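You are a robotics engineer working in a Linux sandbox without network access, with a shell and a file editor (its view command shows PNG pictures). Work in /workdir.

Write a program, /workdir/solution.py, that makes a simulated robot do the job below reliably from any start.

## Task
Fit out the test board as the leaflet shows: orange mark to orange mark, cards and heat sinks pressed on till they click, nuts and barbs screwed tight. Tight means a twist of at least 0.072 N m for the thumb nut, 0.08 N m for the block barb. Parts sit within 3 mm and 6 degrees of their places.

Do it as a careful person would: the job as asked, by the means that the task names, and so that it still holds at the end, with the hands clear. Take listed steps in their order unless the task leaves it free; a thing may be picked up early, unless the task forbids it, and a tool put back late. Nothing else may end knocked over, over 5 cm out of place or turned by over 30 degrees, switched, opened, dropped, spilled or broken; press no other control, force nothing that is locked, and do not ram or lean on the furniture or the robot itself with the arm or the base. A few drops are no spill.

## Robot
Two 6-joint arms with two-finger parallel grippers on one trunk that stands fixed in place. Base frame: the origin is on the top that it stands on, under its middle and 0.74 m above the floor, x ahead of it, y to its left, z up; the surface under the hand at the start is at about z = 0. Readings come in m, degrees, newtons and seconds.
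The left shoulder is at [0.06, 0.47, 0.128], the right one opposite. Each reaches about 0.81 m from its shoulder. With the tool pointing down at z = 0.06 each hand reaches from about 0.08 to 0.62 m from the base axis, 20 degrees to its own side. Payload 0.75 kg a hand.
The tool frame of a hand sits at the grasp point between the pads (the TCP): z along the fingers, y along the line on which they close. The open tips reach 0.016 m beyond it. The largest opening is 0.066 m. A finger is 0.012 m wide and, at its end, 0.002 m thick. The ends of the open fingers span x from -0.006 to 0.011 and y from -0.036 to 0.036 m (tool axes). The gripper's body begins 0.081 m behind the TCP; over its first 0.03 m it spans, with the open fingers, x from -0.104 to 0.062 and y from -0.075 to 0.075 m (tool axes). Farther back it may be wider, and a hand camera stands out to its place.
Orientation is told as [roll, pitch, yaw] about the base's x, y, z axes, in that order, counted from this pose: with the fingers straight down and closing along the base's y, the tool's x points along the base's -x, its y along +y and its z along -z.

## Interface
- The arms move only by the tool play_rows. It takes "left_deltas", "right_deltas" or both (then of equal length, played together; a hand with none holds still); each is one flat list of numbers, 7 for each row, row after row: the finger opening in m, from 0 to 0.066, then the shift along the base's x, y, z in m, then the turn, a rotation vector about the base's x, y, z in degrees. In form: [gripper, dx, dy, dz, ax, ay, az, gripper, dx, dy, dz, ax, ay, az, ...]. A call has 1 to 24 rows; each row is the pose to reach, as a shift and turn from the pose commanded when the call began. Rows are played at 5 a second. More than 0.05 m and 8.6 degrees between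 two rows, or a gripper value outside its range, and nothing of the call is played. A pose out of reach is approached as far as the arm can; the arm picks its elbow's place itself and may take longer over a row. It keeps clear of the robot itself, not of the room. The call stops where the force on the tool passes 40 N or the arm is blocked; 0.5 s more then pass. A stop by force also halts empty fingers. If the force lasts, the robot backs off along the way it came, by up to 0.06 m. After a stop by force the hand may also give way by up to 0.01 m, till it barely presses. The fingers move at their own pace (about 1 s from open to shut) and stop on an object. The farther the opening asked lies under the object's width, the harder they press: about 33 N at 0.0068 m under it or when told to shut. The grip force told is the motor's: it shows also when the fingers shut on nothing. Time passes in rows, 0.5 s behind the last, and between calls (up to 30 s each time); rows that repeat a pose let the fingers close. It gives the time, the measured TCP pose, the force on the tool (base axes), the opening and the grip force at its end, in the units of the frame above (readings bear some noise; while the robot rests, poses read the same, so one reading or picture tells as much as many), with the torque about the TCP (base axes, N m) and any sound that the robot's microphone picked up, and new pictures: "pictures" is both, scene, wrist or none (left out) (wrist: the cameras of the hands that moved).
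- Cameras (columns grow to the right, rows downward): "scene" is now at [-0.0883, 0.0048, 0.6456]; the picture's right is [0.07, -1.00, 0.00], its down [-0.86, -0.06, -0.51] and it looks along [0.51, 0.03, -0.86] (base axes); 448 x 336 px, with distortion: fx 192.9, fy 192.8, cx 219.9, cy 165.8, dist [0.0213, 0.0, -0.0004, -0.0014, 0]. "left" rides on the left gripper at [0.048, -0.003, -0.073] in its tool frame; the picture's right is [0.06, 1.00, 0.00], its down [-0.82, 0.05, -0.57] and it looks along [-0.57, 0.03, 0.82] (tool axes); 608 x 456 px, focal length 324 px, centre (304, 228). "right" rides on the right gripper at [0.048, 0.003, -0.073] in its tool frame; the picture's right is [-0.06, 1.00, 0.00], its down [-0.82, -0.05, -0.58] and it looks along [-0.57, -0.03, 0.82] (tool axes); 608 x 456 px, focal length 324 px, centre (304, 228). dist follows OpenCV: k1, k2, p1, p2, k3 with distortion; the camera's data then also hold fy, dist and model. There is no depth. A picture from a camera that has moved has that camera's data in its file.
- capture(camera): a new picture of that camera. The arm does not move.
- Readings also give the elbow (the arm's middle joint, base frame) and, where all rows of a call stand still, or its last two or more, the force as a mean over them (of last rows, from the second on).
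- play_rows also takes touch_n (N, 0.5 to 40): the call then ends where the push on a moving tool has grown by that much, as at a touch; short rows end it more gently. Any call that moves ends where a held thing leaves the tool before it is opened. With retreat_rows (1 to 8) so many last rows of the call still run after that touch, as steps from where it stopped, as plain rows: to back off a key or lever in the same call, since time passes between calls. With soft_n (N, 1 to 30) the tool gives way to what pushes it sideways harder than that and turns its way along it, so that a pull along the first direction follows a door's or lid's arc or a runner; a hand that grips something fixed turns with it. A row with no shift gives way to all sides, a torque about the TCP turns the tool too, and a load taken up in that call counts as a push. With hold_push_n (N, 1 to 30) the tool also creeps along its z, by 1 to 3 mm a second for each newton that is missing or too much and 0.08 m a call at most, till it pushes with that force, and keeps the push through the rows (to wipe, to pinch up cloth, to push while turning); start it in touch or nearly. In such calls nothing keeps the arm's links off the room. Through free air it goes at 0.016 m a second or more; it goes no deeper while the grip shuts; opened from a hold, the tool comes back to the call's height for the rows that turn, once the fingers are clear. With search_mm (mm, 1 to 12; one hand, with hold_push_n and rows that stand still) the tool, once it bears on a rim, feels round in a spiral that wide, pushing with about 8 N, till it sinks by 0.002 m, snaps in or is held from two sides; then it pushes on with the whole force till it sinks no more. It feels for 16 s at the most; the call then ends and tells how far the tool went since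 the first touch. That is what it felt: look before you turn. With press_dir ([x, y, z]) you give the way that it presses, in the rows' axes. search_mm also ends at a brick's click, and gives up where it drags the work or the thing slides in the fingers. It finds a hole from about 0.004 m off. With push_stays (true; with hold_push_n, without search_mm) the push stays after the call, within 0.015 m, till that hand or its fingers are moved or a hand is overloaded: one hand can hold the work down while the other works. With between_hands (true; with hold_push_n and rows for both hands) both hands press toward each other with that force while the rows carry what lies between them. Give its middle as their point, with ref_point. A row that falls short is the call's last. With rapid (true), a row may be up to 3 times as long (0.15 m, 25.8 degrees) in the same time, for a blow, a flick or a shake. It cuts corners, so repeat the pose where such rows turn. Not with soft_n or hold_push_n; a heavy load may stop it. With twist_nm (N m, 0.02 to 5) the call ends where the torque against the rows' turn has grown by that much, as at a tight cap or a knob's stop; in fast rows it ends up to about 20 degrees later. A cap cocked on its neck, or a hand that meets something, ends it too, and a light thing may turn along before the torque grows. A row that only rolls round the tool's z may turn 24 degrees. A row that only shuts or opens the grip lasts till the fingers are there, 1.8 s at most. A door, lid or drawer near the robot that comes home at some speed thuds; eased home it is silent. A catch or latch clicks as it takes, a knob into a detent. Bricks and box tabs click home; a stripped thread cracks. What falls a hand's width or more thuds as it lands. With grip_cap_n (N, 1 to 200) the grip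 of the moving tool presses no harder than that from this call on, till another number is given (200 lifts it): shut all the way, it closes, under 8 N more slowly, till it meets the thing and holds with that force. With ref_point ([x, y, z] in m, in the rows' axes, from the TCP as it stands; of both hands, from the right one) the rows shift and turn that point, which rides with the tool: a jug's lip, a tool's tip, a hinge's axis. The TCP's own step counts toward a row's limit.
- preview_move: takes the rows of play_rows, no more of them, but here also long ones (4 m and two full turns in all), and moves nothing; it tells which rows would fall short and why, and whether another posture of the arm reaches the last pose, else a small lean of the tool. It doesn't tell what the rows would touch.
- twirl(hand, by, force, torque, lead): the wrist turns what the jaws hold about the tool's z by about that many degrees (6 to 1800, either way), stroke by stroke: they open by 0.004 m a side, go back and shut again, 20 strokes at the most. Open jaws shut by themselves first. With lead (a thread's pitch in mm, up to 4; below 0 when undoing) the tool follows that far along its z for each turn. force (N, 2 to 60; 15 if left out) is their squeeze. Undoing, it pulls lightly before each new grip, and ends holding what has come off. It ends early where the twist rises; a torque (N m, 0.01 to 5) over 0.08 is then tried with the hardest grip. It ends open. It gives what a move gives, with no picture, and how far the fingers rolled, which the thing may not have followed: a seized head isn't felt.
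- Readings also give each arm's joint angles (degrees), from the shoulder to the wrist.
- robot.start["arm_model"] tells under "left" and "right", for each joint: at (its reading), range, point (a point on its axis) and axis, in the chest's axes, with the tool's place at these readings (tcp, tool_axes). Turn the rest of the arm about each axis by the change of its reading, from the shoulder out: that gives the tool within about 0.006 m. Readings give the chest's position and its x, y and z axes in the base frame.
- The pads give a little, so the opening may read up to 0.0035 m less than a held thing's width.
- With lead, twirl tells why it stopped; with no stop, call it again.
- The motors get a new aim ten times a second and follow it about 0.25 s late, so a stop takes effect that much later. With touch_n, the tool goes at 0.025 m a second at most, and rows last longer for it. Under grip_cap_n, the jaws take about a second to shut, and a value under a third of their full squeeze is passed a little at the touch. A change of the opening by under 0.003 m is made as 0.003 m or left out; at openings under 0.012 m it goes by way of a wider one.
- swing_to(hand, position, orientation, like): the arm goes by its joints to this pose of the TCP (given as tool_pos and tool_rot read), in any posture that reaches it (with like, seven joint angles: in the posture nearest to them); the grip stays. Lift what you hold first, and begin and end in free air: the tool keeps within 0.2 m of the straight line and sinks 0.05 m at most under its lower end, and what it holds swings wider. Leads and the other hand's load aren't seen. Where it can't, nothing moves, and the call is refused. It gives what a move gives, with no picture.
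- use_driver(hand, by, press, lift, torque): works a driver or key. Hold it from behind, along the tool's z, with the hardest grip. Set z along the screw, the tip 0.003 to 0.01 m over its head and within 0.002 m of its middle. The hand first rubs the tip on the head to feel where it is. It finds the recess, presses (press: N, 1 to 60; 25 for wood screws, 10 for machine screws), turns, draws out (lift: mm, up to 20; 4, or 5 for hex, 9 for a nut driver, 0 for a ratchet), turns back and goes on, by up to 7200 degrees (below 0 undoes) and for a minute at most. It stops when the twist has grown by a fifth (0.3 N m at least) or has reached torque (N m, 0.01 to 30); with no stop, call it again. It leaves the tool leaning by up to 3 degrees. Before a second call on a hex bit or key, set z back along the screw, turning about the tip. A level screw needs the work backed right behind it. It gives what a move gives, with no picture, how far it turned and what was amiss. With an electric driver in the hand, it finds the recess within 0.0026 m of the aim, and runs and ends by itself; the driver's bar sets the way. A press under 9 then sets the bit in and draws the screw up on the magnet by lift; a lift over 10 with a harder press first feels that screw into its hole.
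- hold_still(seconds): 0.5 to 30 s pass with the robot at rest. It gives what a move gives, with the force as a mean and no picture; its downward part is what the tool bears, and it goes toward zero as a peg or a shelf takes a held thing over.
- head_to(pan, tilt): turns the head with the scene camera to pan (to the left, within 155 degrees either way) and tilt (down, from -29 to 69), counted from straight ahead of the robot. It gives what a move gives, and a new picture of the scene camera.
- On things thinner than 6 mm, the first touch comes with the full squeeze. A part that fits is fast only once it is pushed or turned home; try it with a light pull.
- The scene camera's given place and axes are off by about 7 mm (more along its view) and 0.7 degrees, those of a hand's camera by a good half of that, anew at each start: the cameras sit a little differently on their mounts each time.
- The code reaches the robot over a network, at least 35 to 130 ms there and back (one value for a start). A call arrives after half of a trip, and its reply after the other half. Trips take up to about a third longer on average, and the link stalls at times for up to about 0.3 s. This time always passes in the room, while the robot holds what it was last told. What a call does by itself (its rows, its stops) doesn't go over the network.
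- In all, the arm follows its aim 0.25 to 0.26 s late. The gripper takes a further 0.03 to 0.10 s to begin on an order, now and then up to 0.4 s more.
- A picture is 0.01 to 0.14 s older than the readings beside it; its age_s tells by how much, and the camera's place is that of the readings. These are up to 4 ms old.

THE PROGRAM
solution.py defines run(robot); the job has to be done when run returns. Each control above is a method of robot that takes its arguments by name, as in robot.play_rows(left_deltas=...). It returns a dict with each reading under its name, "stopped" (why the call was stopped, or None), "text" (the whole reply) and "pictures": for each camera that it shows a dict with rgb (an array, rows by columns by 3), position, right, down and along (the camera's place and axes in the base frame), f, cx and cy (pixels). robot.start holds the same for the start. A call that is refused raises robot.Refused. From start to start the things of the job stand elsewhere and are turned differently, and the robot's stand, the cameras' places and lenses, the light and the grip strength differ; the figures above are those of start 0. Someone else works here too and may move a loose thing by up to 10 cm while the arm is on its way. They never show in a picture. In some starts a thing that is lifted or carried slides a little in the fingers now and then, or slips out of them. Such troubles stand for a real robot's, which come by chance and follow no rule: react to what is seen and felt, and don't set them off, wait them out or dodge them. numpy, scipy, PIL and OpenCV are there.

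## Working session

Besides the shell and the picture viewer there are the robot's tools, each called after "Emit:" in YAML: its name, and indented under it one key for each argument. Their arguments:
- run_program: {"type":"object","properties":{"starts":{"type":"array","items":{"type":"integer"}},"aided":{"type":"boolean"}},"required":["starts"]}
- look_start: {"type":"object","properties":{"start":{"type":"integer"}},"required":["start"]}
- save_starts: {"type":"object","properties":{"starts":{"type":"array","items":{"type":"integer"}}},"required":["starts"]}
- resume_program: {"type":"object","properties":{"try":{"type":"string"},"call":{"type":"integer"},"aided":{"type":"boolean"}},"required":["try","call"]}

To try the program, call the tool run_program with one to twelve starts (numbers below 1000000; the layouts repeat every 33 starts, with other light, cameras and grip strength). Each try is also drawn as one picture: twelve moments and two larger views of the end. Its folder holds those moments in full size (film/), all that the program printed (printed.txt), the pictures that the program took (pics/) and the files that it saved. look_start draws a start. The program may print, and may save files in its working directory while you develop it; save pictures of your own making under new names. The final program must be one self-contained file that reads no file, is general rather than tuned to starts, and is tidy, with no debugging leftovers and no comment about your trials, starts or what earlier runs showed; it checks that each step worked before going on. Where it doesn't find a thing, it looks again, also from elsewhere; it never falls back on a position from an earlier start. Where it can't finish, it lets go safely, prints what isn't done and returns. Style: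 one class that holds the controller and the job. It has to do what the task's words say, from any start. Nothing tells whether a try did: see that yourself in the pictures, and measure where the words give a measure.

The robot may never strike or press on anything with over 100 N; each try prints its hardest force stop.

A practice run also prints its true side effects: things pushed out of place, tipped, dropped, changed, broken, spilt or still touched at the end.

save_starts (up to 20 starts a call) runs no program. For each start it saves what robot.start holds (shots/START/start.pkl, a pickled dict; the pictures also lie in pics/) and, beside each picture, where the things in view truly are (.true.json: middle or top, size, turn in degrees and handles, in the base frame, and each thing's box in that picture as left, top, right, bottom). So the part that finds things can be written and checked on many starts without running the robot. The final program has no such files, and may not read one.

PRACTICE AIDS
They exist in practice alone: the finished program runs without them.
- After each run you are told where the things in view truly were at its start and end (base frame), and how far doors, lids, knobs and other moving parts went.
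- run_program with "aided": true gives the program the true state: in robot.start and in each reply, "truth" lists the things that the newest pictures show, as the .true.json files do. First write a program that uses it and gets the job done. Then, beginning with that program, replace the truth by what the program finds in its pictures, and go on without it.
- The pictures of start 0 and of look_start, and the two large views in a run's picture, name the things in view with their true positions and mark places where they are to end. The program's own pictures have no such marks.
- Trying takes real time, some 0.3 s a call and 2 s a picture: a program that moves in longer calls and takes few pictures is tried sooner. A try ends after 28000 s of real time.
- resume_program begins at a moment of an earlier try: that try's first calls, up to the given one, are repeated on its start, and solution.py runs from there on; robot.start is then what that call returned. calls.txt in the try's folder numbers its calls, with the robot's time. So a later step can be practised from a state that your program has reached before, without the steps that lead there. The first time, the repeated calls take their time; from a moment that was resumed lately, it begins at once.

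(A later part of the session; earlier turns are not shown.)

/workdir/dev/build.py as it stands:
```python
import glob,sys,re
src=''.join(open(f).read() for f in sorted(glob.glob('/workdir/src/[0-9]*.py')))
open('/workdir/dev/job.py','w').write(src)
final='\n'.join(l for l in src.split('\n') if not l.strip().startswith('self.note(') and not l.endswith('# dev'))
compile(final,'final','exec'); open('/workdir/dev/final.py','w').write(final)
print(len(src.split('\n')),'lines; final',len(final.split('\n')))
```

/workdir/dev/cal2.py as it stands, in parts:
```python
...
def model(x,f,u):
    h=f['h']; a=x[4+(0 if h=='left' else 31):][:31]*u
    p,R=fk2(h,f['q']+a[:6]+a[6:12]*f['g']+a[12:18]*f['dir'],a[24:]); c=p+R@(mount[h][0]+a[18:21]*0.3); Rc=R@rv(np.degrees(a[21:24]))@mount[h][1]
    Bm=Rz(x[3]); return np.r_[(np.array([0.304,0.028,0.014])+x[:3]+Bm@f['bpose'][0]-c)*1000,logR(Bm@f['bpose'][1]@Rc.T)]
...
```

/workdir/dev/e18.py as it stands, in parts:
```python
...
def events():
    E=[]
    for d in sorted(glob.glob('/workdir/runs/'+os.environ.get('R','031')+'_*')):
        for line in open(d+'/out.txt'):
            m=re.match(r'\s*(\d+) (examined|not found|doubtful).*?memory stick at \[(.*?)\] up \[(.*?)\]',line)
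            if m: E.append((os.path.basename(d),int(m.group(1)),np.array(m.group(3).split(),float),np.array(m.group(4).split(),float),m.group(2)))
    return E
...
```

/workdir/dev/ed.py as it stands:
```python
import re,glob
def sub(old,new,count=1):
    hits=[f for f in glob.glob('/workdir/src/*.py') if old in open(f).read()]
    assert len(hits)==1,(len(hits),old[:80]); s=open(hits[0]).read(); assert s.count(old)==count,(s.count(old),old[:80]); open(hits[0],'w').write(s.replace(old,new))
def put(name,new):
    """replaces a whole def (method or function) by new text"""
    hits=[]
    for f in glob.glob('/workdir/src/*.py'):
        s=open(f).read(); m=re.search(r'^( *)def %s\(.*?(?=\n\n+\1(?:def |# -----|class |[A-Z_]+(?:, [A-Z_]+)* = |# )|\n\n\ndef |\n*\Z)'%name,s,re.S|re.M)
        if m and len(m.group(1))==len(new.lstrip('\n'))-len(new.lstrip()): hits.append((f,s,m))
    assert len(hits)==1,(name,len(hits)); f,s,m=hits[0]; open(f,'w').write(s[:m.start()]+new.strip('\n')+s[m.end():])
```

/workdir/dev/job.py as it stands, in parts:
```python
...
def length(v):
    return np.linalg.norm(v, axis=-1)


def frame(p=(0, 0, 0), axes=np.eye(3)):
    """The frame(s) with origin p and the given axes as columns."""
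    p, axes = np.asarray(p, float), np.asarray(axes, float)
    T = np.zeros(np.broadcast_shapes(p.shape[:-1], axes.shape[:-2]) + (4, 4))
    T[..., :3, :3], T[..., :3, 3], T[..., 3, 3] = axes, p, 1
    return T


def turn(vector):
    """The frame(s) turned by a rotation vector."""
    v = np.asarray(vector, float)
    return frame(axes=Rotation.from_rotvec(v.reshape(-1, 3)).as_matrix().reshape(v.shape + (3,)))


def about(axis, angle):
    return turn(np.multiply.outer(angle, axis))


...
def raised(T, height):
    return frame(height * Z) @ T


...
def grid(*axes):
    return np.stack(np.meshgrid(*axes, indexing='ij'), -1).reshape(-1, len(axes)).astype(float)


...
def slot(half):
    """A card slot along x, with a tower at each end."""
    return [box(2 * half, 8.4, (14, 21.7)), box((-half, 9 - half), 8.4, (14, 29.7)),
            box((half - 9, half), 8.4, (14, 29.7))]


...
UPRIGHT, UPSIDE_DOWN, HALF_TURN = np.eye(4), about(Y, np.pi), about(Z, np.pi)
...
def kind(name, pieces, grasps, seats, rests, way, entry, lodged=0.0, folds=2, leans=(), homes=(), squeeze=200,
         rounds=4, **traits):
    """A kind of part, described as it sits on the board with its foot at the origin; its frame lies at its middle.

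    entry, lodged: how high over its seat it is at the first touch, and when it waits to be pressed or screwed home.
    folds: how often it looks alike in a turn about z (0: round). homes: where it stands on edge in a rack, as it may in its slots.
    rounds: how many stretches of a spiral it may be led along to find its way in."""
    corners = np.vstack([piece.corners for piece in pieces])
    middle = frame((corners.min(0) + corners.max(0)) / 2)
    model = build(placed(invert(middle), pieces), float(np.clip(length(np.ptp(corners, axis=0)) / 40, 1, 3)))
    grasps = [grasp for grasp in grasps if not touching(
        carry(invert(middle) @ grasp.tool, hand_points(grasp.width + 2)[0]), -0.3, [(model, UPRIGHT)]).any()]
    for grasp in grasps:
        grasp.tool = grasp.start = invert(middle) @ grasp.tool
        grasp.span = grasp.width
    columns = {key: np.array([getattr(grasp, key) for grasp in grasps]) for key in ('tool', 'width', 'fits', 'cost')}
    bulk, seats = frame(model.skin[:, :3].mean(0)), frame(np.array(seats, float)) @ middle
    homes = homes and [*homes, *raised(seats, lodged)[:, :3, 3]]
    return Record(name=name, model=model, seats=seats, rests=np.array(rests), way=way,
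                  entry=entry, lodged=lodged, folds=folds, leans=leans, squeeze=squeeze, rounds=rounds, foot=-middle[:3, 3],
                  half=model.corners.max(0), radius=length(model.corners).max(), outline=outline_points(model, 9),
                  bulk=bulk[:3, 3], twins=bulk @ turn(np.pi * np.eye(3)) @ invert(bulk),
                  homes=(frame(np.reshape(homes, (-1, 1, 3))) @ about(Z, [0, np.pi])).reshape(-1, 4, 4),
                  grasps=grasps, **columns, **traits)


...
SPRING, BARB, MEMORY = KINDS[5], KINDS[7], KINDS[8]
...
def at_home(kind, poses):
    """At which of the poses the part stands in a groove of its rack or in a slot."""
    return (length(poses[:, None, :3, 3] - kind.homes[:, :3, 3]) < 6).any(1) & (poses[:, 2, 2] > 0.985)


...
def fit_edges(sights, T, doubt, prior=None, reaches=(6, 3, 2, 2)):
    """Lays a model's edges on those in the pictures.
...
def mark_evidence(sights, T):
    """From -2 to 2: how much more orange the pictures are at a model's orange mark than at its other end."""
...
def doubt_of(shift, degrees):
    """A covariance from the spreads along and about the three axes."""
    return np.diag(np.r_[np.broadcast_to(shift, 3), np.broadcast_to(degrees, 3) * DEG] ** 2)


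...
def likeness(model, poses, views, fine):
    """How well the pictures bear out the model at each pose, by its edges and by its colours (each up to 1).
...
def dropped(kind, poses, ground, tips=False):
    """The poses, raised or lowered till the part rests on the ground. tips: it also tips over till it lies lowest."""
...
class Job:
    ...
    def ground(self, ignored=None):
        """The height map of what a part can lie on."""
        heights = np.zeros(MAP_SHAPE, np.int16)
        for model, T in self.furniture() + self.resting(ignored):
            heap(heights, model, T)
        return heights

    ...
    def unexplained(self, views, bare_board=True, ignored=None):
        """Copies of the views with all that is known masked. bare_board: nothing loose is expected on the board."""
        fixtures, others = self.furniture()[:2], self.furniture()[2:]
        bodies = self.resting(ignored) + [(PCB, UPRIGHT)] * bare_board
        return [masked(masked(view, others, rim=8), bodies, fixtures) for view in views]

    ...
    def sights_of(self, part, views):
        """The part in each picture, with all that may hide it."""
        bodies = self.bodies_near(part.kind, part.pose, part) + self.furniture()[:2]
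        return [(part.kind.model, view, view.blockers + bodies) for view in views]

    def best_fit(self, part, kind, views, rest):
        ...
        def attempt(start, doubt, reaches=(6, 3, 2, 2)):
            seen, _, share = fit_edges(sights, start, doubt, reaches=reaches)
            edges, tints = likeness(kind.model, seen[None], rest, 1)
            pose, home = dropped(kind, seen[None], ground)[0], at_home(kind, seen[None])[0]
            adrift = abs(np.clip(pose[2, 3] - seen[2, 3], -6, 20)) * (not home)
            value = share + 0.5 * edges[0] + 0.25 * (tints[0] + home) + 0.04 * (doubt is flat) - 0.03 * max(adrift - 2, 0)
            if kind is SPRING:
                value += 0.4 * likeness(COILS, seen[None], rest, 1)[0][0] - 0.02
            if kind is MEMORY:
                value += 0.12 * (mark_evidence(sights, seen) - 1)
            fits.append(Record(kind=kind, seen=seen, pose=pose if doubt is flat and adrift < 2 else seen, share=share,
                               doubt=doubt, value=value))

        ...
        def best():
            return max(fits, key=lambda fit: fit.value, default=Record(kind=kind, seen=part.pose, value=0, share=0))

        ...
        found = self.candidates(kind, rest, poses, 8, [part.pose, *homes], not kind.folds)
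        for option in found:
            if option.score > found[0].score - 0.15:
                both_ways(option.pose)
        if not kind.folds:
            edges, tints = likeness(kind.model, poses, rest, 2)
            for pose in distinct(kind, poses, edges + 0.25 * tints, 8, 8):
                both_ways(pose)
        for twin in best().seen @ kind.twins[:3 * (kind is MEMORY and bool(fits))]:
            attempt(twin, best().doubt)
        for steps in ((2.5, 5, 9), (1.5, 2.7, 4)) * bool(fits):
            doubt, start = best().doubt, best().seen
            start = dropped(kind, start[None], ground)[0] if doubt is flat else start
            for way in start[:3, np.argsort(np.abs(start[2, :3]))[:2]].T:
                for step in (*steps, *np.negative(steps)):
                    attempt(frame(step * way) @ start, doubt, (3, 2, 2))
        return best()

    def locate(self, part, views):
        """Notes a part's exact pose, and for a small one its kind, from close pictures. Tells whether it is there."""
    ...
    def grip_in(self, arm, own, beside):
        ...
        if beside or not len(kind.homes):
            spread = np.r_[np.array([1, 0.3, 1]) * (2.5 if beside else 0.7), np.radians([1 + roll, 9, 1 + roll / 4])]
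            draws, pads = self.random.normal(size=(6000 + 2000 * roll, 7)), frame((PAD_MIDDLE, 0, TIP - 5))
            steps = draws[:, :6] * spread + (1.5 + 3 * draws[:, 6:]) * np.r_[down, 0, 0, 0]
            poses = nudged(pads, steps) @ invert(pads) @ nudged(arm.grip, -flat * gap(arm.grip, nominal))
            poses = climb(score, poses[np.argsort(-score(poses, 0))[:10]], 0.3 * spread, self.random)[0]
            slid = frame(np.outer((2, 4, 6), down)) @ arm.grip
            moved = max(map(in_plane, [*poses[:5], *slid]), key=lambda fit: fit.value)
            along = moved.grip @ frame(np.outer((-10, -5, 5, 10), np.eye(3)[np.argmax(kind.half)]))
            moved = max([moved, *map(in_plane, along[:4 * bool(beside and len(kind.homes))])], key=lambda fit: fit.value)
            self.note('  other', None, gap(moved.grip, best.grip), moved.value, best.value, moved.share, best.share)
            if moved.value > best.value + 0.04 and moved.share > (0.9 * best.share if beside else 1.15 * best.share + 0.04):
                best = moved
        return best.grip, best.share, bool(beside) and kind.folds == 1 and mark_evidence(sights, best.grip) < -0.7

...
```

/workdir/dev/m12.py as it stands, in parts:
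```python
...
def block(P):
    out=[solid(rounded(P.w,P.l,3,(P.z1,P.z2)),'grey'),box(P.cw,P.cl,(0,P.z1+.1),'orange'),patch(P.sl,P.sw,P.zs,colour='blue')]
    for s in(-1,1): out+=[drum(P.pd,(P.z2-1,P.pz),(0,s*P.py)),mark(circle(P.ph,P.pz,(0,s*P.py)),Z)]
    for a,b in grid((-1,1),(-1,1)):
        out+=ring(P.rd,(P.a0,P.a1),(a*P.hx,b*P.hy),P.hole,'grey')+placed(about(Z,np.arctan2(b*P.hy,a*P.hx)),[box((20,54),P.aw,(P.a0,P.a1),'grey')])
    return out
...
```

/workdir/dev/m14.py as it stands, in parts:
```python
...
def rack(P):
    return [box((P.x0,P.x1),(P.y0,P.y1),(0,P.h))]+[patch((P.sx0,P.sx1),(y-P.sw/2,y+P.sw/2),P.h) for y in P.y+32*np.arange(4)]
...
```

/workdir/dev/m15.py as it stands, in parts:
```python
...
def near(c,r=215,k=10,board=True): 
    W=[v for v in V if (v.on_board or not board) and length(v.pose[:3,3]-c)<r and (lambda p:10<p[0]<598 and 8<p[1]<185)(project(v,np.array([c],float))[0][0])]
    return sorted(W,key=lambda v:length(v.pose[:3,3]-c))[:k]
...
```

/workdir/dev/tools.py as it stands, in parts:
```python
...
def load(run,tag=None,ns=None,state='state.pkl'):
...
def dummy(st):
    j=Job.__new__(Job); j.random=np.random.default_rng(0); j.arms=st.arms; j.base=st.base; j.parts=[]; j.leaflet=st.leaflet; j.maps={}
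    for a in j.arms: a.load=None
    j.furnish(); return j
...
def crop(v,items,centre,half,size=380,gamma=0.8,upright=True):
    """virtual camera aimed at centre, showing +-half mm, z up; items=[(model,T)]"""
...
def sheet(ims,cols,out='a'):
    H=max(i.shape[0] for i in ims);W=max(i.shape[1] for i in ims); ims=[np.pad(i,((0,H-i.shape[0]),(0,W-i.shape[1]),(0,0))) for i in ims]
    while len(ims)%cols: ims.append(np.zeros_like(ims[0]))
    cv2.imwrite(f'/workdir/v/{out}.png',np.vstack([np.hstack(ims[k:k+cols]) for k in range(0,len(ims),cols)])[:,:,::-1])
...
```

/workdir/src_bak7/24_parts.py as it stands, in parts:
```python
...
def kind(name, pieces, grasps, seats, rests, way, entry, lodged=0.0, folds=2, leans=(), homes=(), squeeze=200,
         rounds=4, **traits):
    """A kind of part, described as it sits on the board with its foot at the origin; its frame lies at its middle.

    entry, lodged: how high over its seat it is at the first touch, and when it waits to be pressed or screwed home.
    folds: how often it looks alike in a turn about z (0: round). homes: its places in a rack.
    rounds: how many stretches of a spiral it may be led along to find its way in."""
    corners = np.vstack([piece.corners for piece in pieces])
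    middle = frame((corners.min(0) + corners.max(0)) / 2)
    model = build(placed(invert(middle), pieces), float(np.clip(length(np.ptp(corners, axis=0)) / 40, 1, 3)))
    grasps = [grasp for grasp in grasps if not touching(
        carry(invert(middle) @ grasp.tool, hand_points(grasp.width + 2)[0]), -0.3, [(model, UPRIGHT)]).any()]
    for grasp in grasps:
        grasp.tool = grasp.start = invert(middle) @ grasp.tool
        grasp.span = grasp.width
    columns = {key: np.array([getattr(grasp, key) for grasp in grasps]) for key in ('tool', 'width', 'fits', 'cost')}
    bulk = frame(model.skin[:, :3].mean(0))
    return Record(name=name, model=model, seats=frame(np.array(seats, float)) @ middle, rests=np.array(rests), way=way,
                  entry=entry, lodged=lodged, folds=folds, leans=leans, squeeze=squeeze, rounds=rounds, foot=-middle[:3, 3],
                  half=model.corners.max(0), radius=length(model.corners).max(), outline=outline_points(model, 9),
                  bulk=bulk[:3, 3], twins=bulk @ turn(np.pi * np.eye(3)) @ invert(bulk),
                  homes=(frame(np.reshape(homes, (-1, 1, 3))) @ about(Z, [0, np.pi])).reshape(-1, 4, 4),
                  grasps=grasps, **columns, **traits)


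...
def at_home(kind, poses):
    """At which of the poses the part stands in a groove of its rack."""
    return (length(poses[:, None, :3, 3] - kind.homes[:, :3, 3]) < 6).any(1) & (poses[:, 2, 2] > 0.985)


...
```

View /workdir/v/a.png

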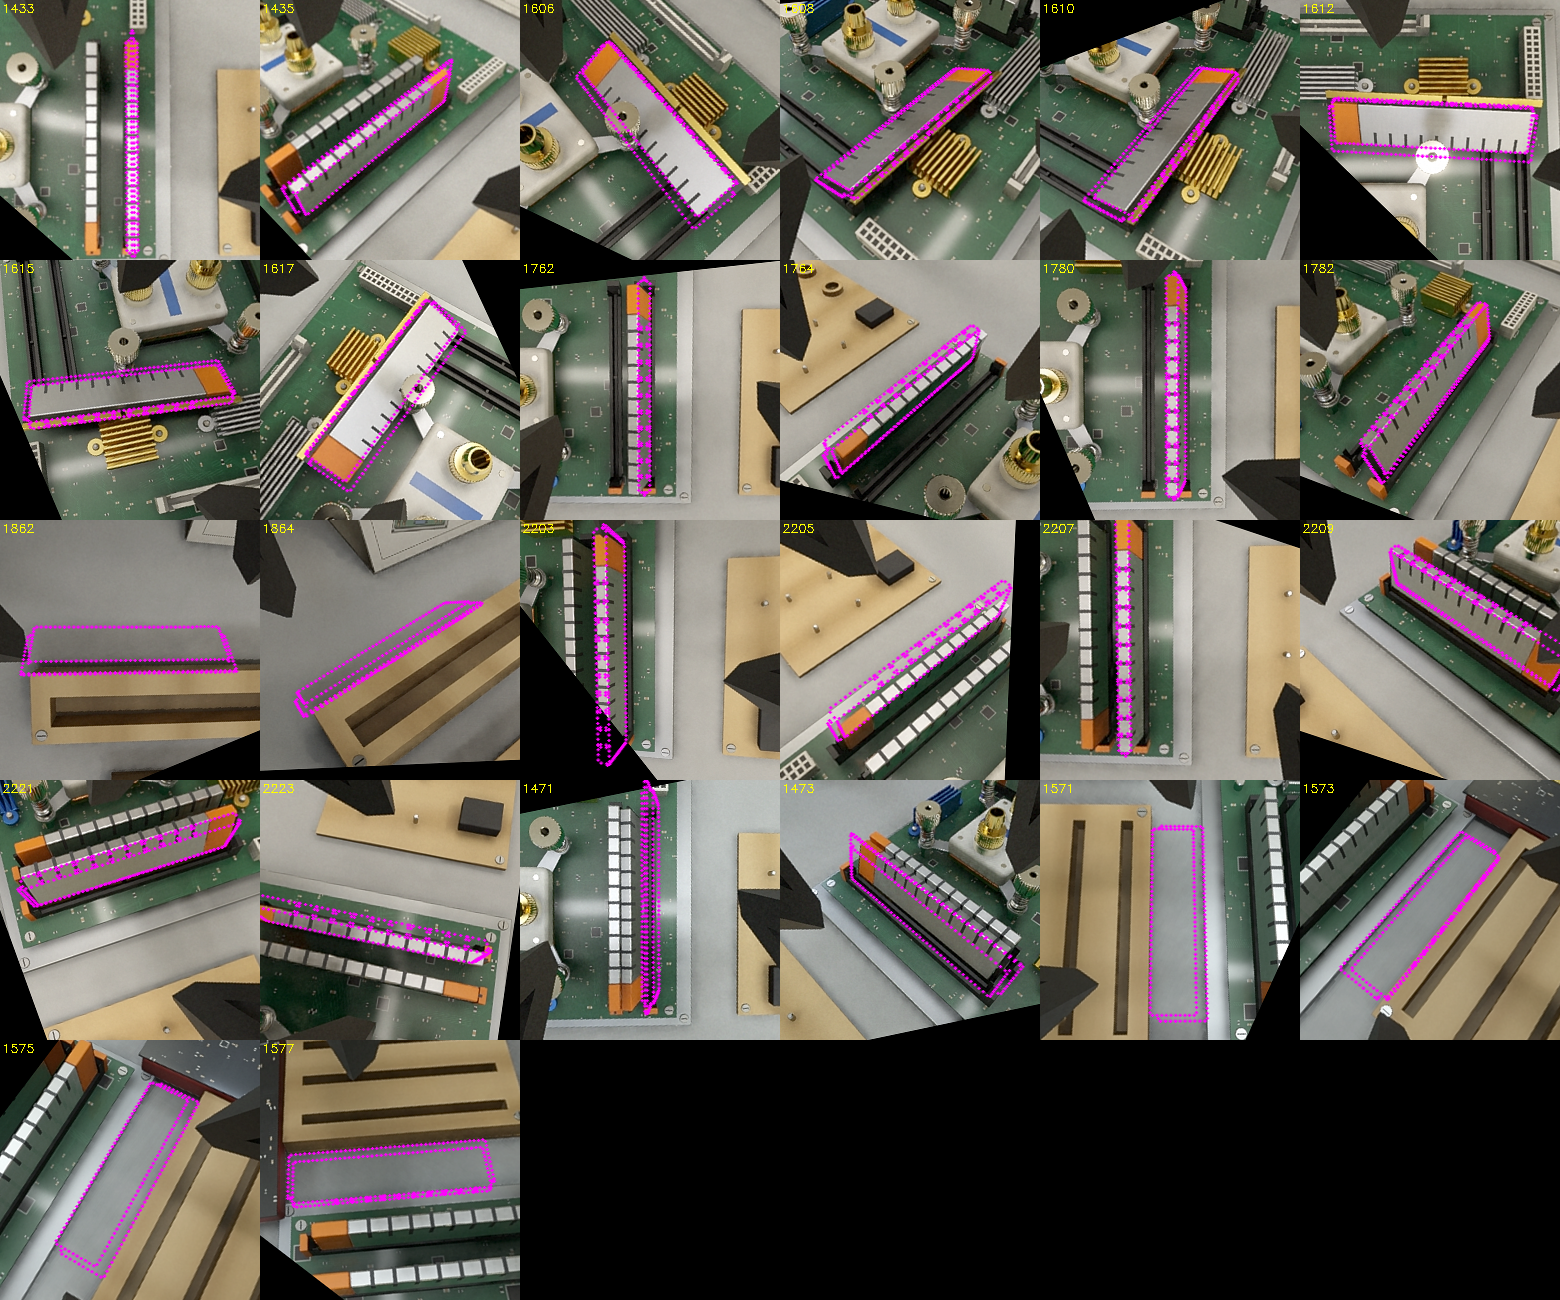

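```bash
cd /workdir/dev; cat > /tmp/x.py <<'EOF'
from ed import *
sub("""    bulk, seats = frame(model.skin[:, :3].mean(0)), frame(np.array(seats, float)) @ middle
    homes = homes and [*homes, *raised(seats, lodged)[:, :3, 3]]
    return Record(name=name, model=model, seats=seats, rests=np.array(rests), way=way,
""","""    bulk = frame(model.skin[:, :3].mean(0))
    return Record(name=name, model=model, seats=frame(np.array(seats, float)) @ middle, rests=np.array(rests), way=way,
""")
sub("homes: where it stands on edge in a rack, as it may in its slots.","homes: its places in a rack.")
sub('''"""At which of the poses the part stands in a groove of its rack or in a slot."""''','''"""At which of the poses the part stands in a groove of its rack."""''')
sub("""        for twin in best().seen @ kind.twins[:3 * (kind is MEMORY and bool(fits))]:
            attempt(twin, best().doubt)
""","""        for seat in kind.seats[length(kind.seats[:, :2, 3] - place) < 20 * bool(len(kind.homes))]:
            for tilt in (-0.25, -0.12, 0, 0.12, 0.25):
                attempt(raised(seat, kind.lodged / 2) @ frame(kind.foot) @ turn(tilt * kind.long) @ frame(-kind.foot), loose)
        for _ in range(2 * (kind is MEMORY and bool(fits))):
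            start, doubt = best().seen, best().doubt
            for twin in (start @ kind.twins)[:, None] @ frame(np.outer((-7, -3.5, 0, 3.5), Z)):
                for pose in twin[:4 * (doubt is loose) or None]:
                    attempt(pose, doubt)
""")
sub("bulk=bulk[:3, 3], twins=","long=np.eye(3)[np.argmax(model.corners.max(0))], bulk=bulk[:3, 3], twins=")
sub("np.outer((-10, -5, 5, 10), np.eye(3)[np.argmax(kind.half)])","np.outer((-10, -5, 5, 10), kind.long)")
sub("""        for _ in range(2 * (kind is MEMORY and bool(fits))):
            start, doubt = best().seen, best().doubt
            for twin in (start @ kind.twins)[:, None] @ frame(np.outer((-7, -3.5, 0, 3.5), Z)):
                for pose in twin[:4 * (doubt is loose) or None]:
                    attempt(pose, doubt)
""","""        if kind is MEMORY and fits:
            start, doubt = best().seen, best().doubt
            for twin in (start @ kind.twins[:, None] @ frame(np.outer((-7, -3.5, 0, 3.5, 7), Z))).reshape(-1, 4, 4):
                attempt(twin, doubt)
""")
EOF
PYTHONPATH=. python3 /tmp/x.py && python3 build.py; sed -i 's/if m: E.append((os.path.basename(d),int(m.group(1)),np/if m and (not os.environ.get("Q") or float(m.group(3).split()[1])<140): E.append((os.path.basename(d),int(m.group(1)),np/; s/^    print(.home.,len(H)/    if H: print("home",len(H)/' e18.py;  time Q=1 ./py e18.py
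```

```text
2644 lines; final 2621
start87 1435 examined True 0.96 0.66 ev 1.0 [   9. -103.   38.] [-0.01 -0.02  1.  ]
start93 1589 not found False 0.54 0.27 ev 1.4 [ 66. -38.  32.] [-0.06 -0.89  0.45]
start93 1608 doubtful True 0.79 0.45 ev 1.9 [ 61. -40.  27.] [ 0.07 -0.84  0.54]
start93 1612 doubtful True 0.81 0.37 ev 1.8 [ 61. -39.  27.] [ 0.07 -0.93  0.36]
start93 1617 examined True 0.75 0.46 ev 1.7 [ 62. -40.  29.] [ 0.07 -0.92  0.38]
start93 1764 not found True 0.64 0.35 ev 1.2 [   7. -100.   44.] [-0. -0. -1.]
start93 1782 doubtful True 0.82 0.45 ev 1.5 [ -0. -93.  36.] [-0.01  0.    1.  ]
start93 2205 doubtful False 0.67 0.45 ev 1.0 [ 10. -98.  45.] [-0.  0. -1.]
start93 2209 examined True 0.77 0.47 ev 1.9 [ -0. -96.  38.] [ 0.   -0.11  0.99]
start93 2223 not found True 0.71 0.31 ev 1.6 [ -0. -96.  32.] [-0. -0.  1.]
start96 1473 not found True 0.97 0.60 ev 1.9 [ -1. -90.  32.] [-0.   -0.23  0.97]
real	0m47.908s
user	1m29.985s
sys	0m0.421s
```

View /workdir/v/a.png

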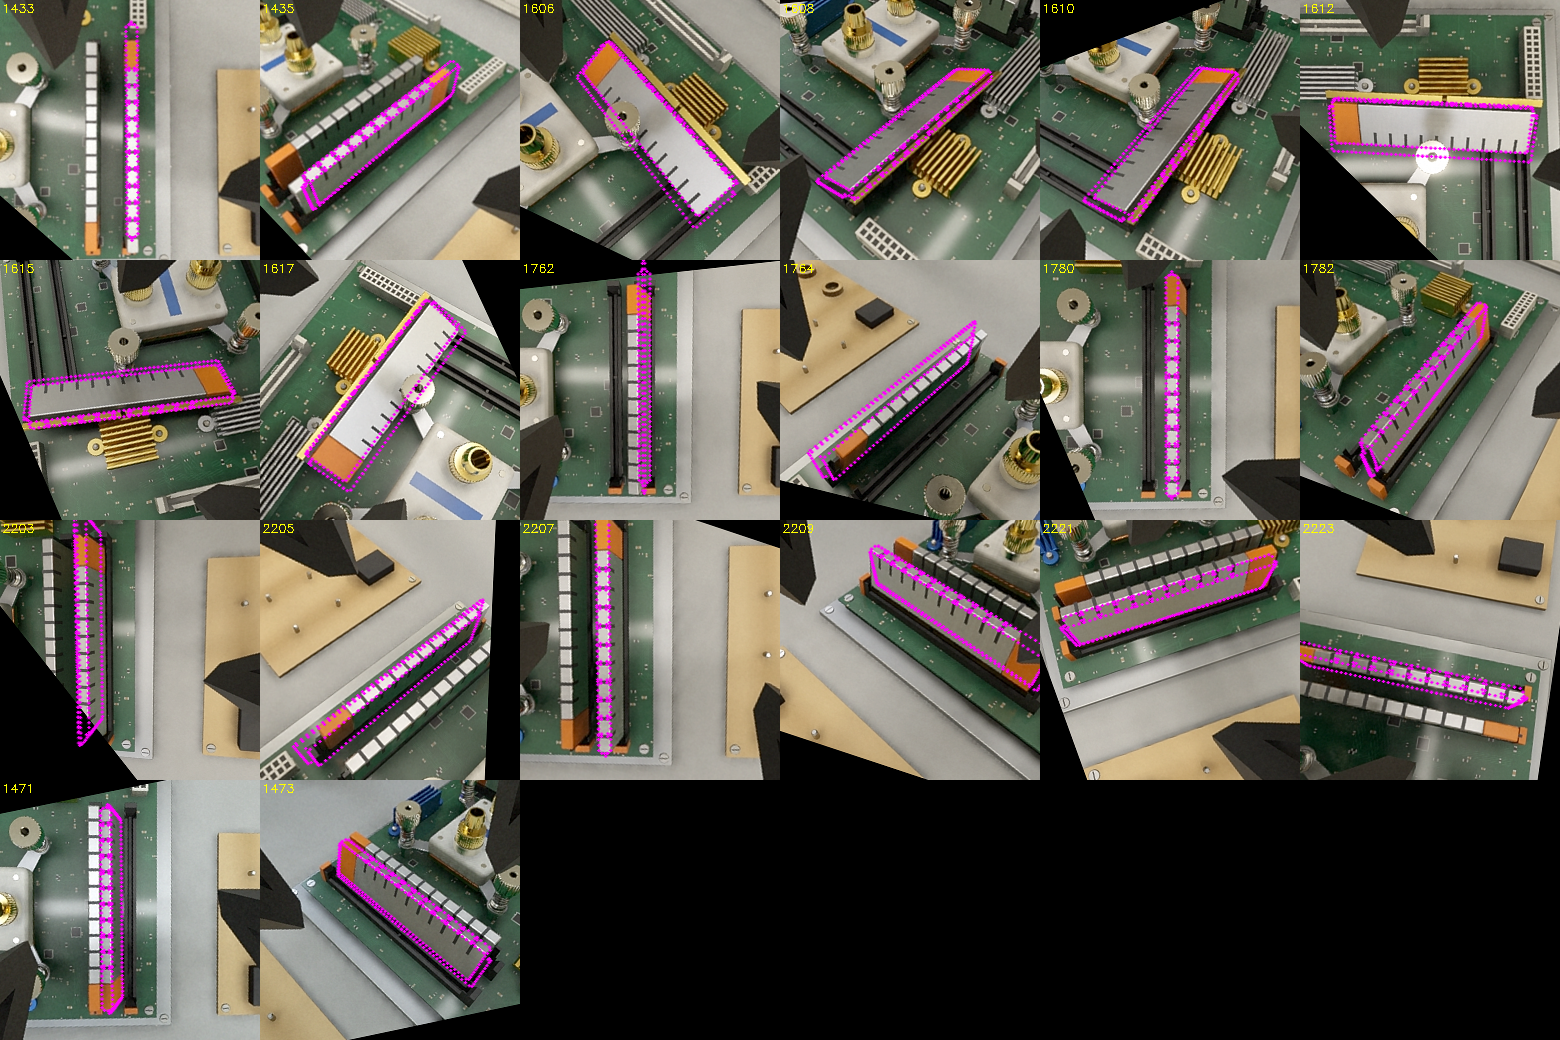

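```bash
cd /workdir/dev; cat > /tmp/y.py <<'EOF'
from tools import *
def go(run,n,starts):
    V,st=load(run,ns=range(n-6,n+1)); V=V[-2:]; j=dummy(st); j.parts=[Record(kind=KIND[k],pose=T,seat=s,failures=0) for k,T,s in V[-1].parts]
    p=starts[0][:3,3]; near=[q for q in j.parts if q.kind is MEMORY and length(q.pose[:3,3]-p)<14 and q.seat is None]
    part=near[0] if near else Record(kind=MEMORY,pose=starts[0]); rest=j.unexplained(V,False,part); ground=j.ground(part); sights=j.sights_of(part,V)
    for s in starts:
        seen,_,share=fit_edges(sights,s,doubt_of(2,200/MEMORY.radius)); e,t=likeness(MEMORY.model,seen[None],rest,1)
        print(run,n,seen[:3,3].round(1),seen[2,:3].round(2),'share %.2f edges %.2f tints %.2f ev %.1f'%(share,e[0],t[0],mark_evidence(sights,seen)),'drop %.1f'%(dropped(MEMORY,seen[None],ground)[0][2,3]-seen[2,3]))
go('031_start87',1435,[frame((x,-102.3,37.7))@HALF_TURN for x in (0,9)])
go('031_start93',1782,[frame((0,-97,38))@about(X,a)@HALF_TURN for a in (-0.23,0.23,0)])
go('031_start93',1764,[frame((0,-97,38))@about(X,a)@HALF_TURN for a in (-0.23,0.23,0)])
for n in (1589,1608,1612,1617):
  T=frame((66,-44,31))@np.block([[np.array([[0,0,0]]).T*0+np.zeros((3,3)),np.zeros((3,1))],[np.zeros((1,3)),np.ones((1,1))]]); 
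  S=[]
  for sy in (1,-1):
    for sx in (1,-1):
      x=np.array([0,sy,0.07]); z=np.array([sx*0.86,0,-0.51]); y=np.cross(z,x); T=np.eye(4); T[:3,:3]=Rotation.from_matrix(np.c_[x,y,z]).as_matrix(); T[:3,3]=(66,-44,31); S.append(T)
  go('031_start93',n,S)
EOF
./py /tmp/y.py; sed -n 1,30p ../src/22_room.py
```

```text
031_start87 1435 [  -0.5 -102.7   38.3] [-0.01 -0.02  1.  ] share 0.71 edges 0.35 tints 0.62 ev 1.9 drop 9.8
031_start87 1435 [   9.5 -102.7   38.3] [-0.01 -0.02  1.  ] share 0.66 edges 0.29 tints 0.59 ev 1.0 drop 1.7
031_start93 1782 [ -0.3 -97.1  37.6] [-0.01  0.23  0.97] share 0.65 edges 0.43 tints 0.71 ev 1.9 drop 10.2
031_start93 1782 [ -2.1 -95.9  37.3] [ 0.01 -0.2   0.98] share 0.32 edges 0.03 tints 0.51 ev 1.4 drop -4.2
031_start93 1782 [ -0.  -98.4  36.6] [-0.01  0.04  1.  ] share 0.33 edges 0.01 tints 0.62 ev 1.6 drop 11.7
031_start93 1764 [ -0.6 -97.1  37.8] [0.01 0.23 0.97] share 0.68 edges 0.40 tints 0.62 ev 1.8 drop 9.9
031_start93 1764 [ -0.3 -97.3  41.5] [-0.   -0.14  0.99] share 0.35 edges 0.18 tints 0.51 ev 1.2 drop -8.7
031_start93 1764 [ -2.2 -97.9  34. ] [0.02 0.   1.  ] share 0.30 edges 0.11 tints 0.64 ev 1.4 drop 0.2
031_start93 1589 [ 64.4 -43.6  27.8] [ 0.08  0.85 -0.51] share 0.24 edges 0.18 tints 0.41 ev -1.3 drop 57.3
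031_start93 1589 [ 65.1 -42.2  34.8] [ 0.05 -0.87 -0.48] share 0.44 edges 0.27 tints 0.29 ev -1.1 drop 40.4
031_start93 1589 [ 65.9 -43.1  32.5] [ 0.03 -0.85 -0.53] share 0.16 edges 0.14 tints 0.47 ev 1.4 drop 55.2
031_start93 1589 [ 66.2 -44.5  31.2] [ 0.08  0.85 -0.51] share 0.56 edges 0.16 tints 0.51 ev 1.3 drop 46.6
031_start93 1608 [ 65.  -43.   27.9] [ 0.05  0.93 -0.37] share 0.20 edges 0.08 tints 0.52 ev -1.2 drop 1.7
031_start93 1608 [ 66.2 -43.2  31.5] [-0.01 -0.87 -0.5 ] share 0.44 edges 0.33 tints 0.48 ev -1.6 drop 0.5
031_start93 1608 [ 66.6 -43.5  30.6] [ 0.07 -0.87 -0.49] share 0.15 edges 0.10 tints 0.42 ev 1.1 drop 0.5
031_start93 1608 [ 66.2 -43.6  31.5] [ 0.07  0.86 -0.51] share 0.59 edges 0.35 tints 0.66 ev 1.5 drop -0.1
031_start93 1612 [ 66.6 -43.   29.8] [ 0.05  0.93 -0.37] share 0.21 edges 0.17 tints 0.46 ev -1.2 drop -0.3
031_start93 1612 [ 65.9 -42.3  31.1] [ 0.04 -0.88 -0.48] share 0.40 edges 0.30 tints 0.57 ev -1.4 drop 38.5
031_start93 1612 [ 66.1 -43.4  30.9] [ 0.   -0.81 -0.58] share 0.13 edges 0.09 tints 0.45 ev 1.4 drop 1.9
031_start93 1612 [ 66.2 -42.6  31.3] [ 0.07  0.85 -0.52] share 0.56 edges 0.40 tints 0.70 ev 1.5 drop 38.9
031_start93 1617 [ 64.7 -44.1  26.6] [ 0.04  0.89 -0.45] share 0.24 edges 0.13 tints 0.55 ev -1.2 drop 9.0
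031_start93 1617 [ 65.9 -44.   31.5] [ 0.04 -0.87 -0.48] share 0.40 edges 0.28 tints 0.58 ev -1.3 drop 2.2
031_start93 1617 [ 66.1 -44.2  31. ] [ 0.03 -0.88 -0.48] share 0.15 edges 0.09 tints 0.58 ev 1.3 drop 0.0
031_start93 1617 [ 66.2 -42.7  31.3] [ 0.07  0.85 -0.51] share 0.58 edges 0.36 tints 0.65 ev 1.5 drop 38.8
STUDS, MEMORY_ROWS = grid((44, -44), (40, -40)), (78, -78, 102, -102)
POSTS = [(92, 85), (92, 5), (92, -27), (92, -69), (-68, 29), (-68, -29)]
RACK_ROWS = (187, 219, 251, 283)


def slot(half):
    """A card slot along x, with a tower at each end."""
    return [box(2 * half, 8.4, (14, 21.7)), box((-half, 9 - half), 8.4, (14, 29.7)),
            box((half - 9, half), 8.4, (14, 29.7))]


def trough(outer, inner, floor, top):
    """A block with a groove; outer and inner are each a range in x and one in y."""
    (x0, x1), (y0, y1), (a0, a1), (b0, b1) = *outer, *inner
    return [box(*outer, (0, floor), seen=False), box((x0, a0), (y0, y1), (0, top)), box((a1, x1), (y0, y1), (0, top)),
            box((x0, x1), (y0, b0), (0, top)), box((x0, x1), (b1, y1), (0, top))]


BOARD = build([
    box((-92, 156), 268, (0, 5)), box((-82, 146), 244, (5, BOARD_TOP)), box(51.4, 44, (14, 17.8)),
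    box((82, 102), (12, 78), (14, 16.5)), box((77, 107), (-63, -33), (14, 16.5)), box((-74, -62), 44, (14, 16.5)),
    box((82, 122), (107, 118), (14, 27)), box((82, 136), (-119, -106), (14, 29)),
    *[drum(4, (14, 23.5), at) for at in POSTS], *[drum(8, (14, 26.8), at) for at in STUDS],
    *[drum(4, (14, 53.7), at) for at in STUDS], *placed(frame((134, 10, 0)) @ about(Z, np.pi / 2), slot(48.8)),
    *[piece for y in MEMORY_ROWS for piece in placed(frame(y * Y), slot(73))]], 3)
PCB = build(BOARD.pieces[1:], 200)
STORES = build([
    *[piece for y in RACK_ROWS for piece in trough(((-88, 72), (y - 16, y + 16)), ((-76, 60), (y - 4, y + 4)), 4, 18)],
    *trough(((105, 149), (172, 348)), ((116, 134), (184, 336)), 4, 28),
    box((-85, 59), (-348, -172), (0, 4)), box((-73, -49), (-221, -195), (0, 14)),
```

```bash
cd /workdir/dev; cat > /tmp/x.py <<'EOF'
from ed import *
sub("""        if kind is MEMORY and fits:
            start, doubt = best().seen, best().doubt
            for twin in (start @ kind.twins[:, None] @ frame(np.outer((-7, -3.5, 0, 3.5, 7), Z))).reshape(-1, 4, 4):
                attempt(twin, doubt)
""","""        if kind is MEMORY and fits:
            start, doubt, steps = best().seen, best().doubt, grid((0, -4, 4), [0], (0, -3.5, 3.5, -7, 7))
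            for step in steps[:1] if at_home(kind, start[None])[0] else steps:
                for twin in start @ kind.twins @ frame(step):
                    attempt(twin, doubt)
""")
sub("abs(np.clip(pose[2, 3] - seen[2, 3], -6, 20)) * (not home)","abs(np.clip(pose[2, 3] - seen[2, 3], -6, 4 if kind is MEMORY else 20)) * (not home)")
sub("""                attempt(raised(seat, kind.lodged / 2) @ frame(kind.foot) @ turn(tilt * kind.long) @ frame(-kind.foot), loose)""",
"""                attempt(raised(seat, kind.lodged - 1) @ frame(kind.foot) @ turn(tilt * kind.long) @ frame(-kind.foot), loose)""")
EOF
PYTHONPATH=. python3 /tmp/x.py && python3 build.py; time ./py e18.py
```

```text
2645 lines; final 2622
home 46 value [1.12 1.16 1.24 1.38] ev [1.22 1.5  1.7  1.88] cpu 2.7608133314049583
start83 1243 examined False 0.48 0.30 ev 1.3 [ -7. 280.  34.] [-0. -0. -1.]
start87 1435 examined True 1.09 0.71 ev 1.9 [  -0. -103.   38.] [-0.01 -0.02  1.  ]
start93 1589 not found True 0.85 0.49 ev 1.9 [ 68. -40.  23.] [-0.07  0.86 -0.5 ]
start93 1608 doubtful True 1.09 0.67 ev 1.9 [ 66. -40.  31.] [ 0.07  0.85 -0.51]
start93 1612 doubtful True 1.11 0.66 ev 1.9 [ 66. -40.  31.] [ 0.07  0.85 -0.52]
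start93 1617 examined True 1.15 0.69 ev 1.9 [ 66. -40.  31.] [ 0.07  0.85 -0.51]
start93 1764 not found True 0.64 0.39 ev 0.7 [  3. -91.  34.] [ 0.05  0.67 -0.74]
start93 1782 doubtful True 0.83 0.45 ev 1.5 [  0. -93.  36.] [-0.01  0.    1.  ]
start93 1864 doubtful False 0.64 0.43 ev 0.0 [161. 286.  15.] [ 0.    0.71 -0.71]
start93 1952 not found False 0.47 0.35 ev 0.0 [163. 285.  16.] [-0.   -0.79 -0.62]
start93 2048 not found False 0.49 0.30 ev 0.0 [ -1. 142.  19.] [ 0. -0. -1.]
start93 2205 doubtful True 0.79 0.46 ev 1.5 [  -1. -100.   38.] [-0.    0.02 -1.  ]
start93 2209 examined True 0.77 0.47 ev 1.9 [ -0. -96.  38.] [ 0.   -0.11  0.99]
start93 2223 not found True 0.71 0.31 ev 1.6 [ -0. -96.  32.] [-0. -0.  1.]
start94 1211 not found False 0.76 0.53 ev -1.8 [-10. 187.  22.] [-0. -0.  1.]
start96 1473 not found True 0.97 0.60 ev 1.9 [ -1. -90.  32.] [-0.   -0.23  0.97]
start96 1573 doubtful False 0.61 0.44 ev 0.0 [ -3. 152.   3.] [0. 1. 0.]
start96 1577 doubtful False 0.63 0.50 ev -0.0 [-21. 152.   1.] [-0.  1. -0.]
start96 1581 examined False 0.50 0.30 ev 0.5 [-31. 148.  20.] [ 0. -1.  0.]
start96 1607 examined False 0.50 0.33 ev 0.0 [-14. 156.  22.] [-0.   -1.   -0.01]
start96 1613 not found False 0.59 0.44 ev -0.0 [  1. 153.   2.] [ 0.    1.   -0.01]
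start96 1788 doubtful False 0.57 0.41 ev -0.0 [  4. 156.  10.] [ 0.    0.9  -0.44]
real	2m55.477s
user	5m43.754s
sys	0m0.660s
```

```bash
cd /workdir/dev; cat > /tmp/x.py <<'EOF'
from ed import *
sub("""            for tilt in (-0.25, -0.12, 0, 0.12, 0.25):
                attempt(raised(seat, kind.lodged - 1) @ frame(kind.foot) @ turn(tilt * kind.long) @ frame(-kind.foot), loose)
""","""            tilts = turn(np.outer((-0.24, -0.12, 0, 0.12, 0.24), kind.long))
            for tilt in np.vstack([tilts, tilts @ HALF_TURN]):
                attempt(raised(seat, kind.lodged - 1) @ frame(kind.foot) @ tilt @ frame(-kind.foot), loose)
""")
EOF
PYTHONPATH=. python3 /tmp/x.py && python3 build.py; cat > /tmp/y.py <<'EOF'
from tools import *
import job
V,st=load('031_start94',ns=range(1205,1212)); V=V[-2:]; j=dummy(st); j.parts=[Record(kind=KIND[k],pose=T,seat=s,failures=0) for k,T,s in V[-1].parts]
part=min([q for q in j.parts if q.kind is MEMORY],key=lambda q:length(q.pose[:3,3]-(-7,188,23))); print(part.pose)
fe=job.fit_edges
def spy(s,T,d,**k):
    r=fe(s,T,d,**k); print(T[:3,3].round(1),T[0,0].round(1),T[2,2].round(1),'->',r[0][:3,3].round(1),'share %.2f ev %.1f'%(r[2],mark_evidence(s,r[0]))); return r
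job.fit_edges=spy
print(j.locate(part,V),part.fits[0].value, MEMORY.twins[:,:3,3])
sheet([crop(v,[(MEMORY.model,part.fits[0].seen)],(-8,187,22),90,500) for v in V],2)
EOF
./py /tmp/y.py | head -40
```

```text
2646 lines; final 2623
[[  1.     0.03   0.02  -6.85]
 [ -0.03   0.99  -0.11 188.42]
 [ -0.03   0.1    0.99  23.26]
 [  0.     0.     0.     1.  ]]
[ -7. 190.  29.] 1.0 1.0 -> [ -8.1 187.9  31.9] share 0.28 ev 1.6
[ -7.3 191.3  29. ] 1.0 1.0 -> [ -8.8 193.4  22.4] share 0.23 ev 1.4
[ -8.7 191.3  29. ] 1.0 1.0 -> [ -7.4 191.9  28.4] share 0.15 ev 1.7
[-10.6 190.1  29. ] -1.0 1.0 -> [-10.5 187.8  32.1] share 0.27 ev -1.6
[ -8.1 187.8  33.7] 1.0 -1.0 -> [ -8.4 187.3  31.6] share 0.22 ev 1.8
[ -8.9 187.9  33.7] -1.0 -1.0 -> [ -8.5 187.1  28.9] share 0.34 ev -1.8
[ -8.9 187.8  31.9] -1.0 1.0 -> [ -9.3 187.9  32.1] share 0.27 ev -1.6
[ -8.1 187.8  37.2] 1.0 -1.0 -> [ -8.2 187.8  38.9] share 0.21 ev 1.7
[ -8.9 187.9  37.2] -1.0 -1.0 -> [ -8.2 187.8  38.9] share 0.21 ev -1.7
[ -8.9 187.8  28.4] -1.0 1.0 -> [-10.4 187.3  25.4] share 0.34 ev -1.8
[ -8.1 187.8  30.2] 1.0 -1.0 -> [ -8.3 187.1  28.7] share 0.39 ev 1.8
[ -8.9 187.9  30.2] -1.0 -1.0 -> [ -8.4 187.1  28.7] share 0.38 ev -1.8
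[ -8.9 187.8  35.4] -1.0 1.0 -> [ -9.2 187.7  32.5] share 0.28 ev -1.6
[ -8.1 187.8  40.7] 1.0 -1.0 -> [ -8.3 187.7  41.8] share 0.21 ev 1.6
[ -8.9 187.9  40.7] -1.0 -1.0 -> [ -8.3 187.7  41.6] share 0.22 ev -1.6
[ -8.9 187.9  24.9] -1.0 1.0 -> [-10.5 187.   22. ] share 0.53 ev -1.8
[ -8.1 187.8  26.7] 1.0 -1.0 -> [ -8.3 187.2  28.5] share 0.38 ev 1.8
[ -8.9 187.9  26.7] -1.0 -1.0 -> [ -8.3 187.1  28.5] share 0.38 ev -1.8
[ -8.9 187.8  38.9] -1.0 1.0 -> [ -8.5 187.8  37.8] share 0.23 ev -1.3
[-12.1 187.8  33.7] 1.0 -1.0 -> [-11.4 187.1  28.9] share 0.36 ev 1.6
[ -4.9 187.9  33.7] -1.0 -1.0 -> [ -4.9 187.3  31.7] share 0.21 ev -1.4
[ -4.9 187.8  31.9] -1.0 1.0 -> [ -4.3 187.8  32.3] share 0.25 ev -1.3
[-12.1 187.8  37.2] 1.0 -1.0 -> [-12.6 187.8  39.1] share 0.21 ev 1.5
[ -4.9 187.9  37.2] -1.0 -1.0 -> [ -4.4 187.7  39.1] share 0.22 ev -1.4
[ -4.9 187.8  28.4] -1.0 1.0 -> [ -2.1 187.3  25.4] share 0.31 ev -1.0
[-12.1 187.8  30.2] 1.0 -1.0 -> [-12.8 187.1  28.7] share 0.37 ev 1.5
[ -4.9 187.9  30.2] -1.0 -1.0 -> [ -4.9 187.1  28.7] share 0.36 ev -1.4
[ -4.9 187.8  35.4] -1.0 1.0 -> [ -4.2 187.7  32.8] share 0.27 ev -1.3
[-12.1 187.8  40.7] 1.0 -1.0 -> [-12.9 187.8  41.6] share 0.21 ev 1.4
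[ -4.9 187.9  40.7] -1.0 -1.0 -> [ -4.8 187.7  41.6] share 0.21 ev -1.4
[ -4.9 187.8  24.9] -1.0 1.0 -> [ -2.2 187.1  21.9] share 0.47 ev -1.0
[-12.1 187.9  26.7] 1.0 -1.0 -> [-12.8 187.1  28.5] share 0.37 ev 1.5
[ -4.9 187.9  26.7] -1.0 -1.0 -> [ -4.9 187.1  28.5] share 0.35 ev -1.4
[ -4.9 187.8  38.9] -1.0 1.0 -> [ -4.  187.8  37.7] share 0.22 ev -1.1
[ -4.1 187.8  33.7] 1.0 -1.0 -> [ -4.9 187.1  28.9] share 0.36 ev 1.4
[-12.9 187.9  33.7] -1.0 -1.0 -> [-13.  187.3  31.8] share 0.20 ev -1.5
```

```bash
cd /workdir/dev; cat > /tmp/x.py <<'EOF'
from ed import *
sub("""4 if kind is MEMORY else 20)) * (not home)
""","""4 if kind is MEMORY else 20))
""")
sub("- 0.03 * max(adrift - 2, 0)\n","- 0.03 * max(adrift - 2, 0) * (not home)\n")
sub("""        for seat in kind.seats[length(kind.seats[:, :2, 3] - place) < 20""","""        for home in homes:
            attempt(home, flat)
        for seat in kind.seats[length(kind.seats[:, :2, 3] - place) < 20""")
sub("""        if kind is MEMORY and fits:
            start, doubt, steps = best().seen, best().doubt, grid((0, -4, 4), [0], (0, -3.5, 3.5, -7, 7))
            for step in steps[:1] if at_home(kind, start[None])[0] else steps:
                for twin in start @ kind.twins @ frame(step):
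                    attempt(twin, doubt)
""","""        if kind is MEMORY and fits and not at_home(kind, best().seen[None])[0]:
            twins, doubt = best().seen @ kind.twins, best().doubt
            for twin in (twins[:, None] @ frame(grid((0, -4, 4), [0], (0, -3.5, 3.5, -7, 7)))).reshape(-1, 4, 4):
                attempt(twin, doubt)
""")
EOF
PYTHONPATH=. python3 /tmp/x.py && python3 build.py; time ./py e18.py; rm /tmp/e16.pk; K=card R='03[01]' ./py e16.py
```

```text
2647 lines; final 2624
home 48 value [1.12 1.15 1.24 1.38] ev [1.22 1.5  1.7  1.88] cpu 2.675472691884297
start87 1435 examined True 1.09 0.71 ev 1.9 [  -0. -103.   38.] [-0.01 -0.02  1.  ]
start93 1589 not found True 0.85 0.49 ev 1.9 [ 68. -40.  23.] [-0.07  0.86 -0.5 ]
start93 1608 doubtful True 1.09 0.67 ev 1.9 [ 66. -40.  31.] [ 0.07  0.85 -0.51]
start93 1612 doubtful True 1.11 0.66 ev 1.9 [ 66. -40.  31.] [ 0.07  0.85 -0.52]
start93 1617 examined True 1.15 0.69 ev 1.9 [ 66. -40.  31.] [ 0.07  0.85 -0.51]
start93 1764 not found True 1.08 0.68 ev 1.8 [ -1. -97.  38.] [0.01 0.23 0.97]
start93 1782 doubtful True 1.10 0.66 ev 1.9 [ -0. -97.  38.] [-0.01  0.23  0.97]
start93 1864 doubtful False 0.64 0.43 ev 0.0 [161. 286.  15.] [ 0.    0.71 -0.71]
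start93 1952 not found False 0.47 0.35 ev 0.0 [163. 285.  16.] [-0.   -0.79 -0.62]
start93 2048 not found False 0.49 0.30 ev 0.0 [ -1. 142.  19.] [ 0. -0. -1.]
start93 2205 doubtful True 0.79 0.46 ev 1.5 [  -1. -100.   38.] [-0.    0.02 -1.  ]
start93 2209 examined True 0.77 0.47 ev 1.9 [ -0. -96.  38.] [ 0.   -0.11  0.99]
start93 2223 not found True 0.71 0.31 ev 1.6 [ -0. -96.  32.] [-0. -0.  1.]
start96 1473 not found True 0.97 0.60 ev 1.9 [ -1. -90.  32.] [-0.   -0.23  0.97]
start96 1573 doubtful False 0.61 0.44 ev 0.0 [ -3. 152.   3.] [0. 1. 0.]
start96 1577 doubtful False 0.63 0.50 ev -0.0 [-21. 152.   1.] [-0.  1. -0.]
start96 1581 examined False 0.50 0.30 ev 0.5 [-31. 148.  20.] [ 0. -1.  0.]
start96 1607 examined False 0.50 0.33 ev 0.0 [-14. 156.  22.] [-0.   -1.   -0.01]
start96 1613 not found False 0.59 0.44 ev -0.0 [  1. 153.   2.] [ 0.    1.   -0.01]
start96 1788 doubtful False 0.57 0.41 ev -0.0 [  4. 156.  10.] [ 0.    0.9  -0.44]
030_start75 1662 graphics card  True False 1.13 0.47 [nan nan nan] tilt 0 None None
030_start76 1428 graphics card  True False 1.26 0.84 [nan nan nan] tilt 0 None None
031_start69 110 graphics card  True False 1.16 0.70 [nan nan nan] tilt 0 None None
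031_start69 1579 graphics card  True False 1.23 0.71 [nan nan nan] tilt 0 None None
031_start83 1291 graphics card  True False 1.21 0.77 [nan nan nan] tilt 0 None None
031_start84 1492 graphics card  True False 1.36 0.69 [nan nan nan] tilt 0 None None
031_start86 145 graphics card  True False 0.99 0.65 [nan nan nan] tilt 0 None None
031_start86 1544 graphics card  True False 1.14 0.66 [nan nan nan] tilt 0 None None
031_start87 1480 graphics card  True False 0.96 0.37 [nan nan nan] tilt 0 None None
031_start88 1405 graphics card  True False 1.00 0.58 [nan nan nan] tilt 0 None None
031_start88 1470 graphics card  True False 0.92 0.59 [nan nan nan] tilt 0 None None
031_start88 1596 graphics card  True False 0.97 0.57 [nan nan nan] tilt 0 None None
031_start88 1613 graphics card  True False 1.02 0.60 [nan nan nan] tilt 0 None None
031_start88 1663 graphics card  True False 1.02 0.63 [nan nan nan] tilt 0 None None
031_start90 1455 graphics card  True False 1.00 0.63 [nan nan nan] tilt 0 None None
031_start90 1461 graphics card  True False 1.00 0.62 [nan nan nan] tilt 0 None None
031_start90 1467 graphics card  True False 1.01 0.63 [nan nan nan] tilt 0 None None
031_start90 1473 graphics card  True False 1.06 0.68 [nan nan nan] tilt 0 None None
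031_start90 1479 graphics card  True False 1.18 0.69 [nan nan nan] tilt 0 None None
031_start90 1485 graphics card  True False 1.07 0.67 [nan nan nan] tilt 0 None None
031_start90 1491 graphics card  True False 1.11 0.70 [nan nan nan] tilt 0 None None
031_start90 1524 graphics card  True False 0.98 0.62 [nan nan nan] tilt 0 None None
031_start92 1600 graphics card  True False 1.32 0.65 [nan nan nan] tilt 0 None None
031_start94 1542 graphics card  True False 1.20 0.69 [nan nan nan] tilt 0 None None
031_start96 1585 graphics card  True False 1.19 0.75 [nan nan nan] tilt 0 None None
031_start96 1802 graphics card  True False 1.24 0.75 [nan nan nan] tilt 0 None None
26 bad of 29 cpu 1.1
real	2m49.810s
user	5m33.069s
sys	0m1.124s
```

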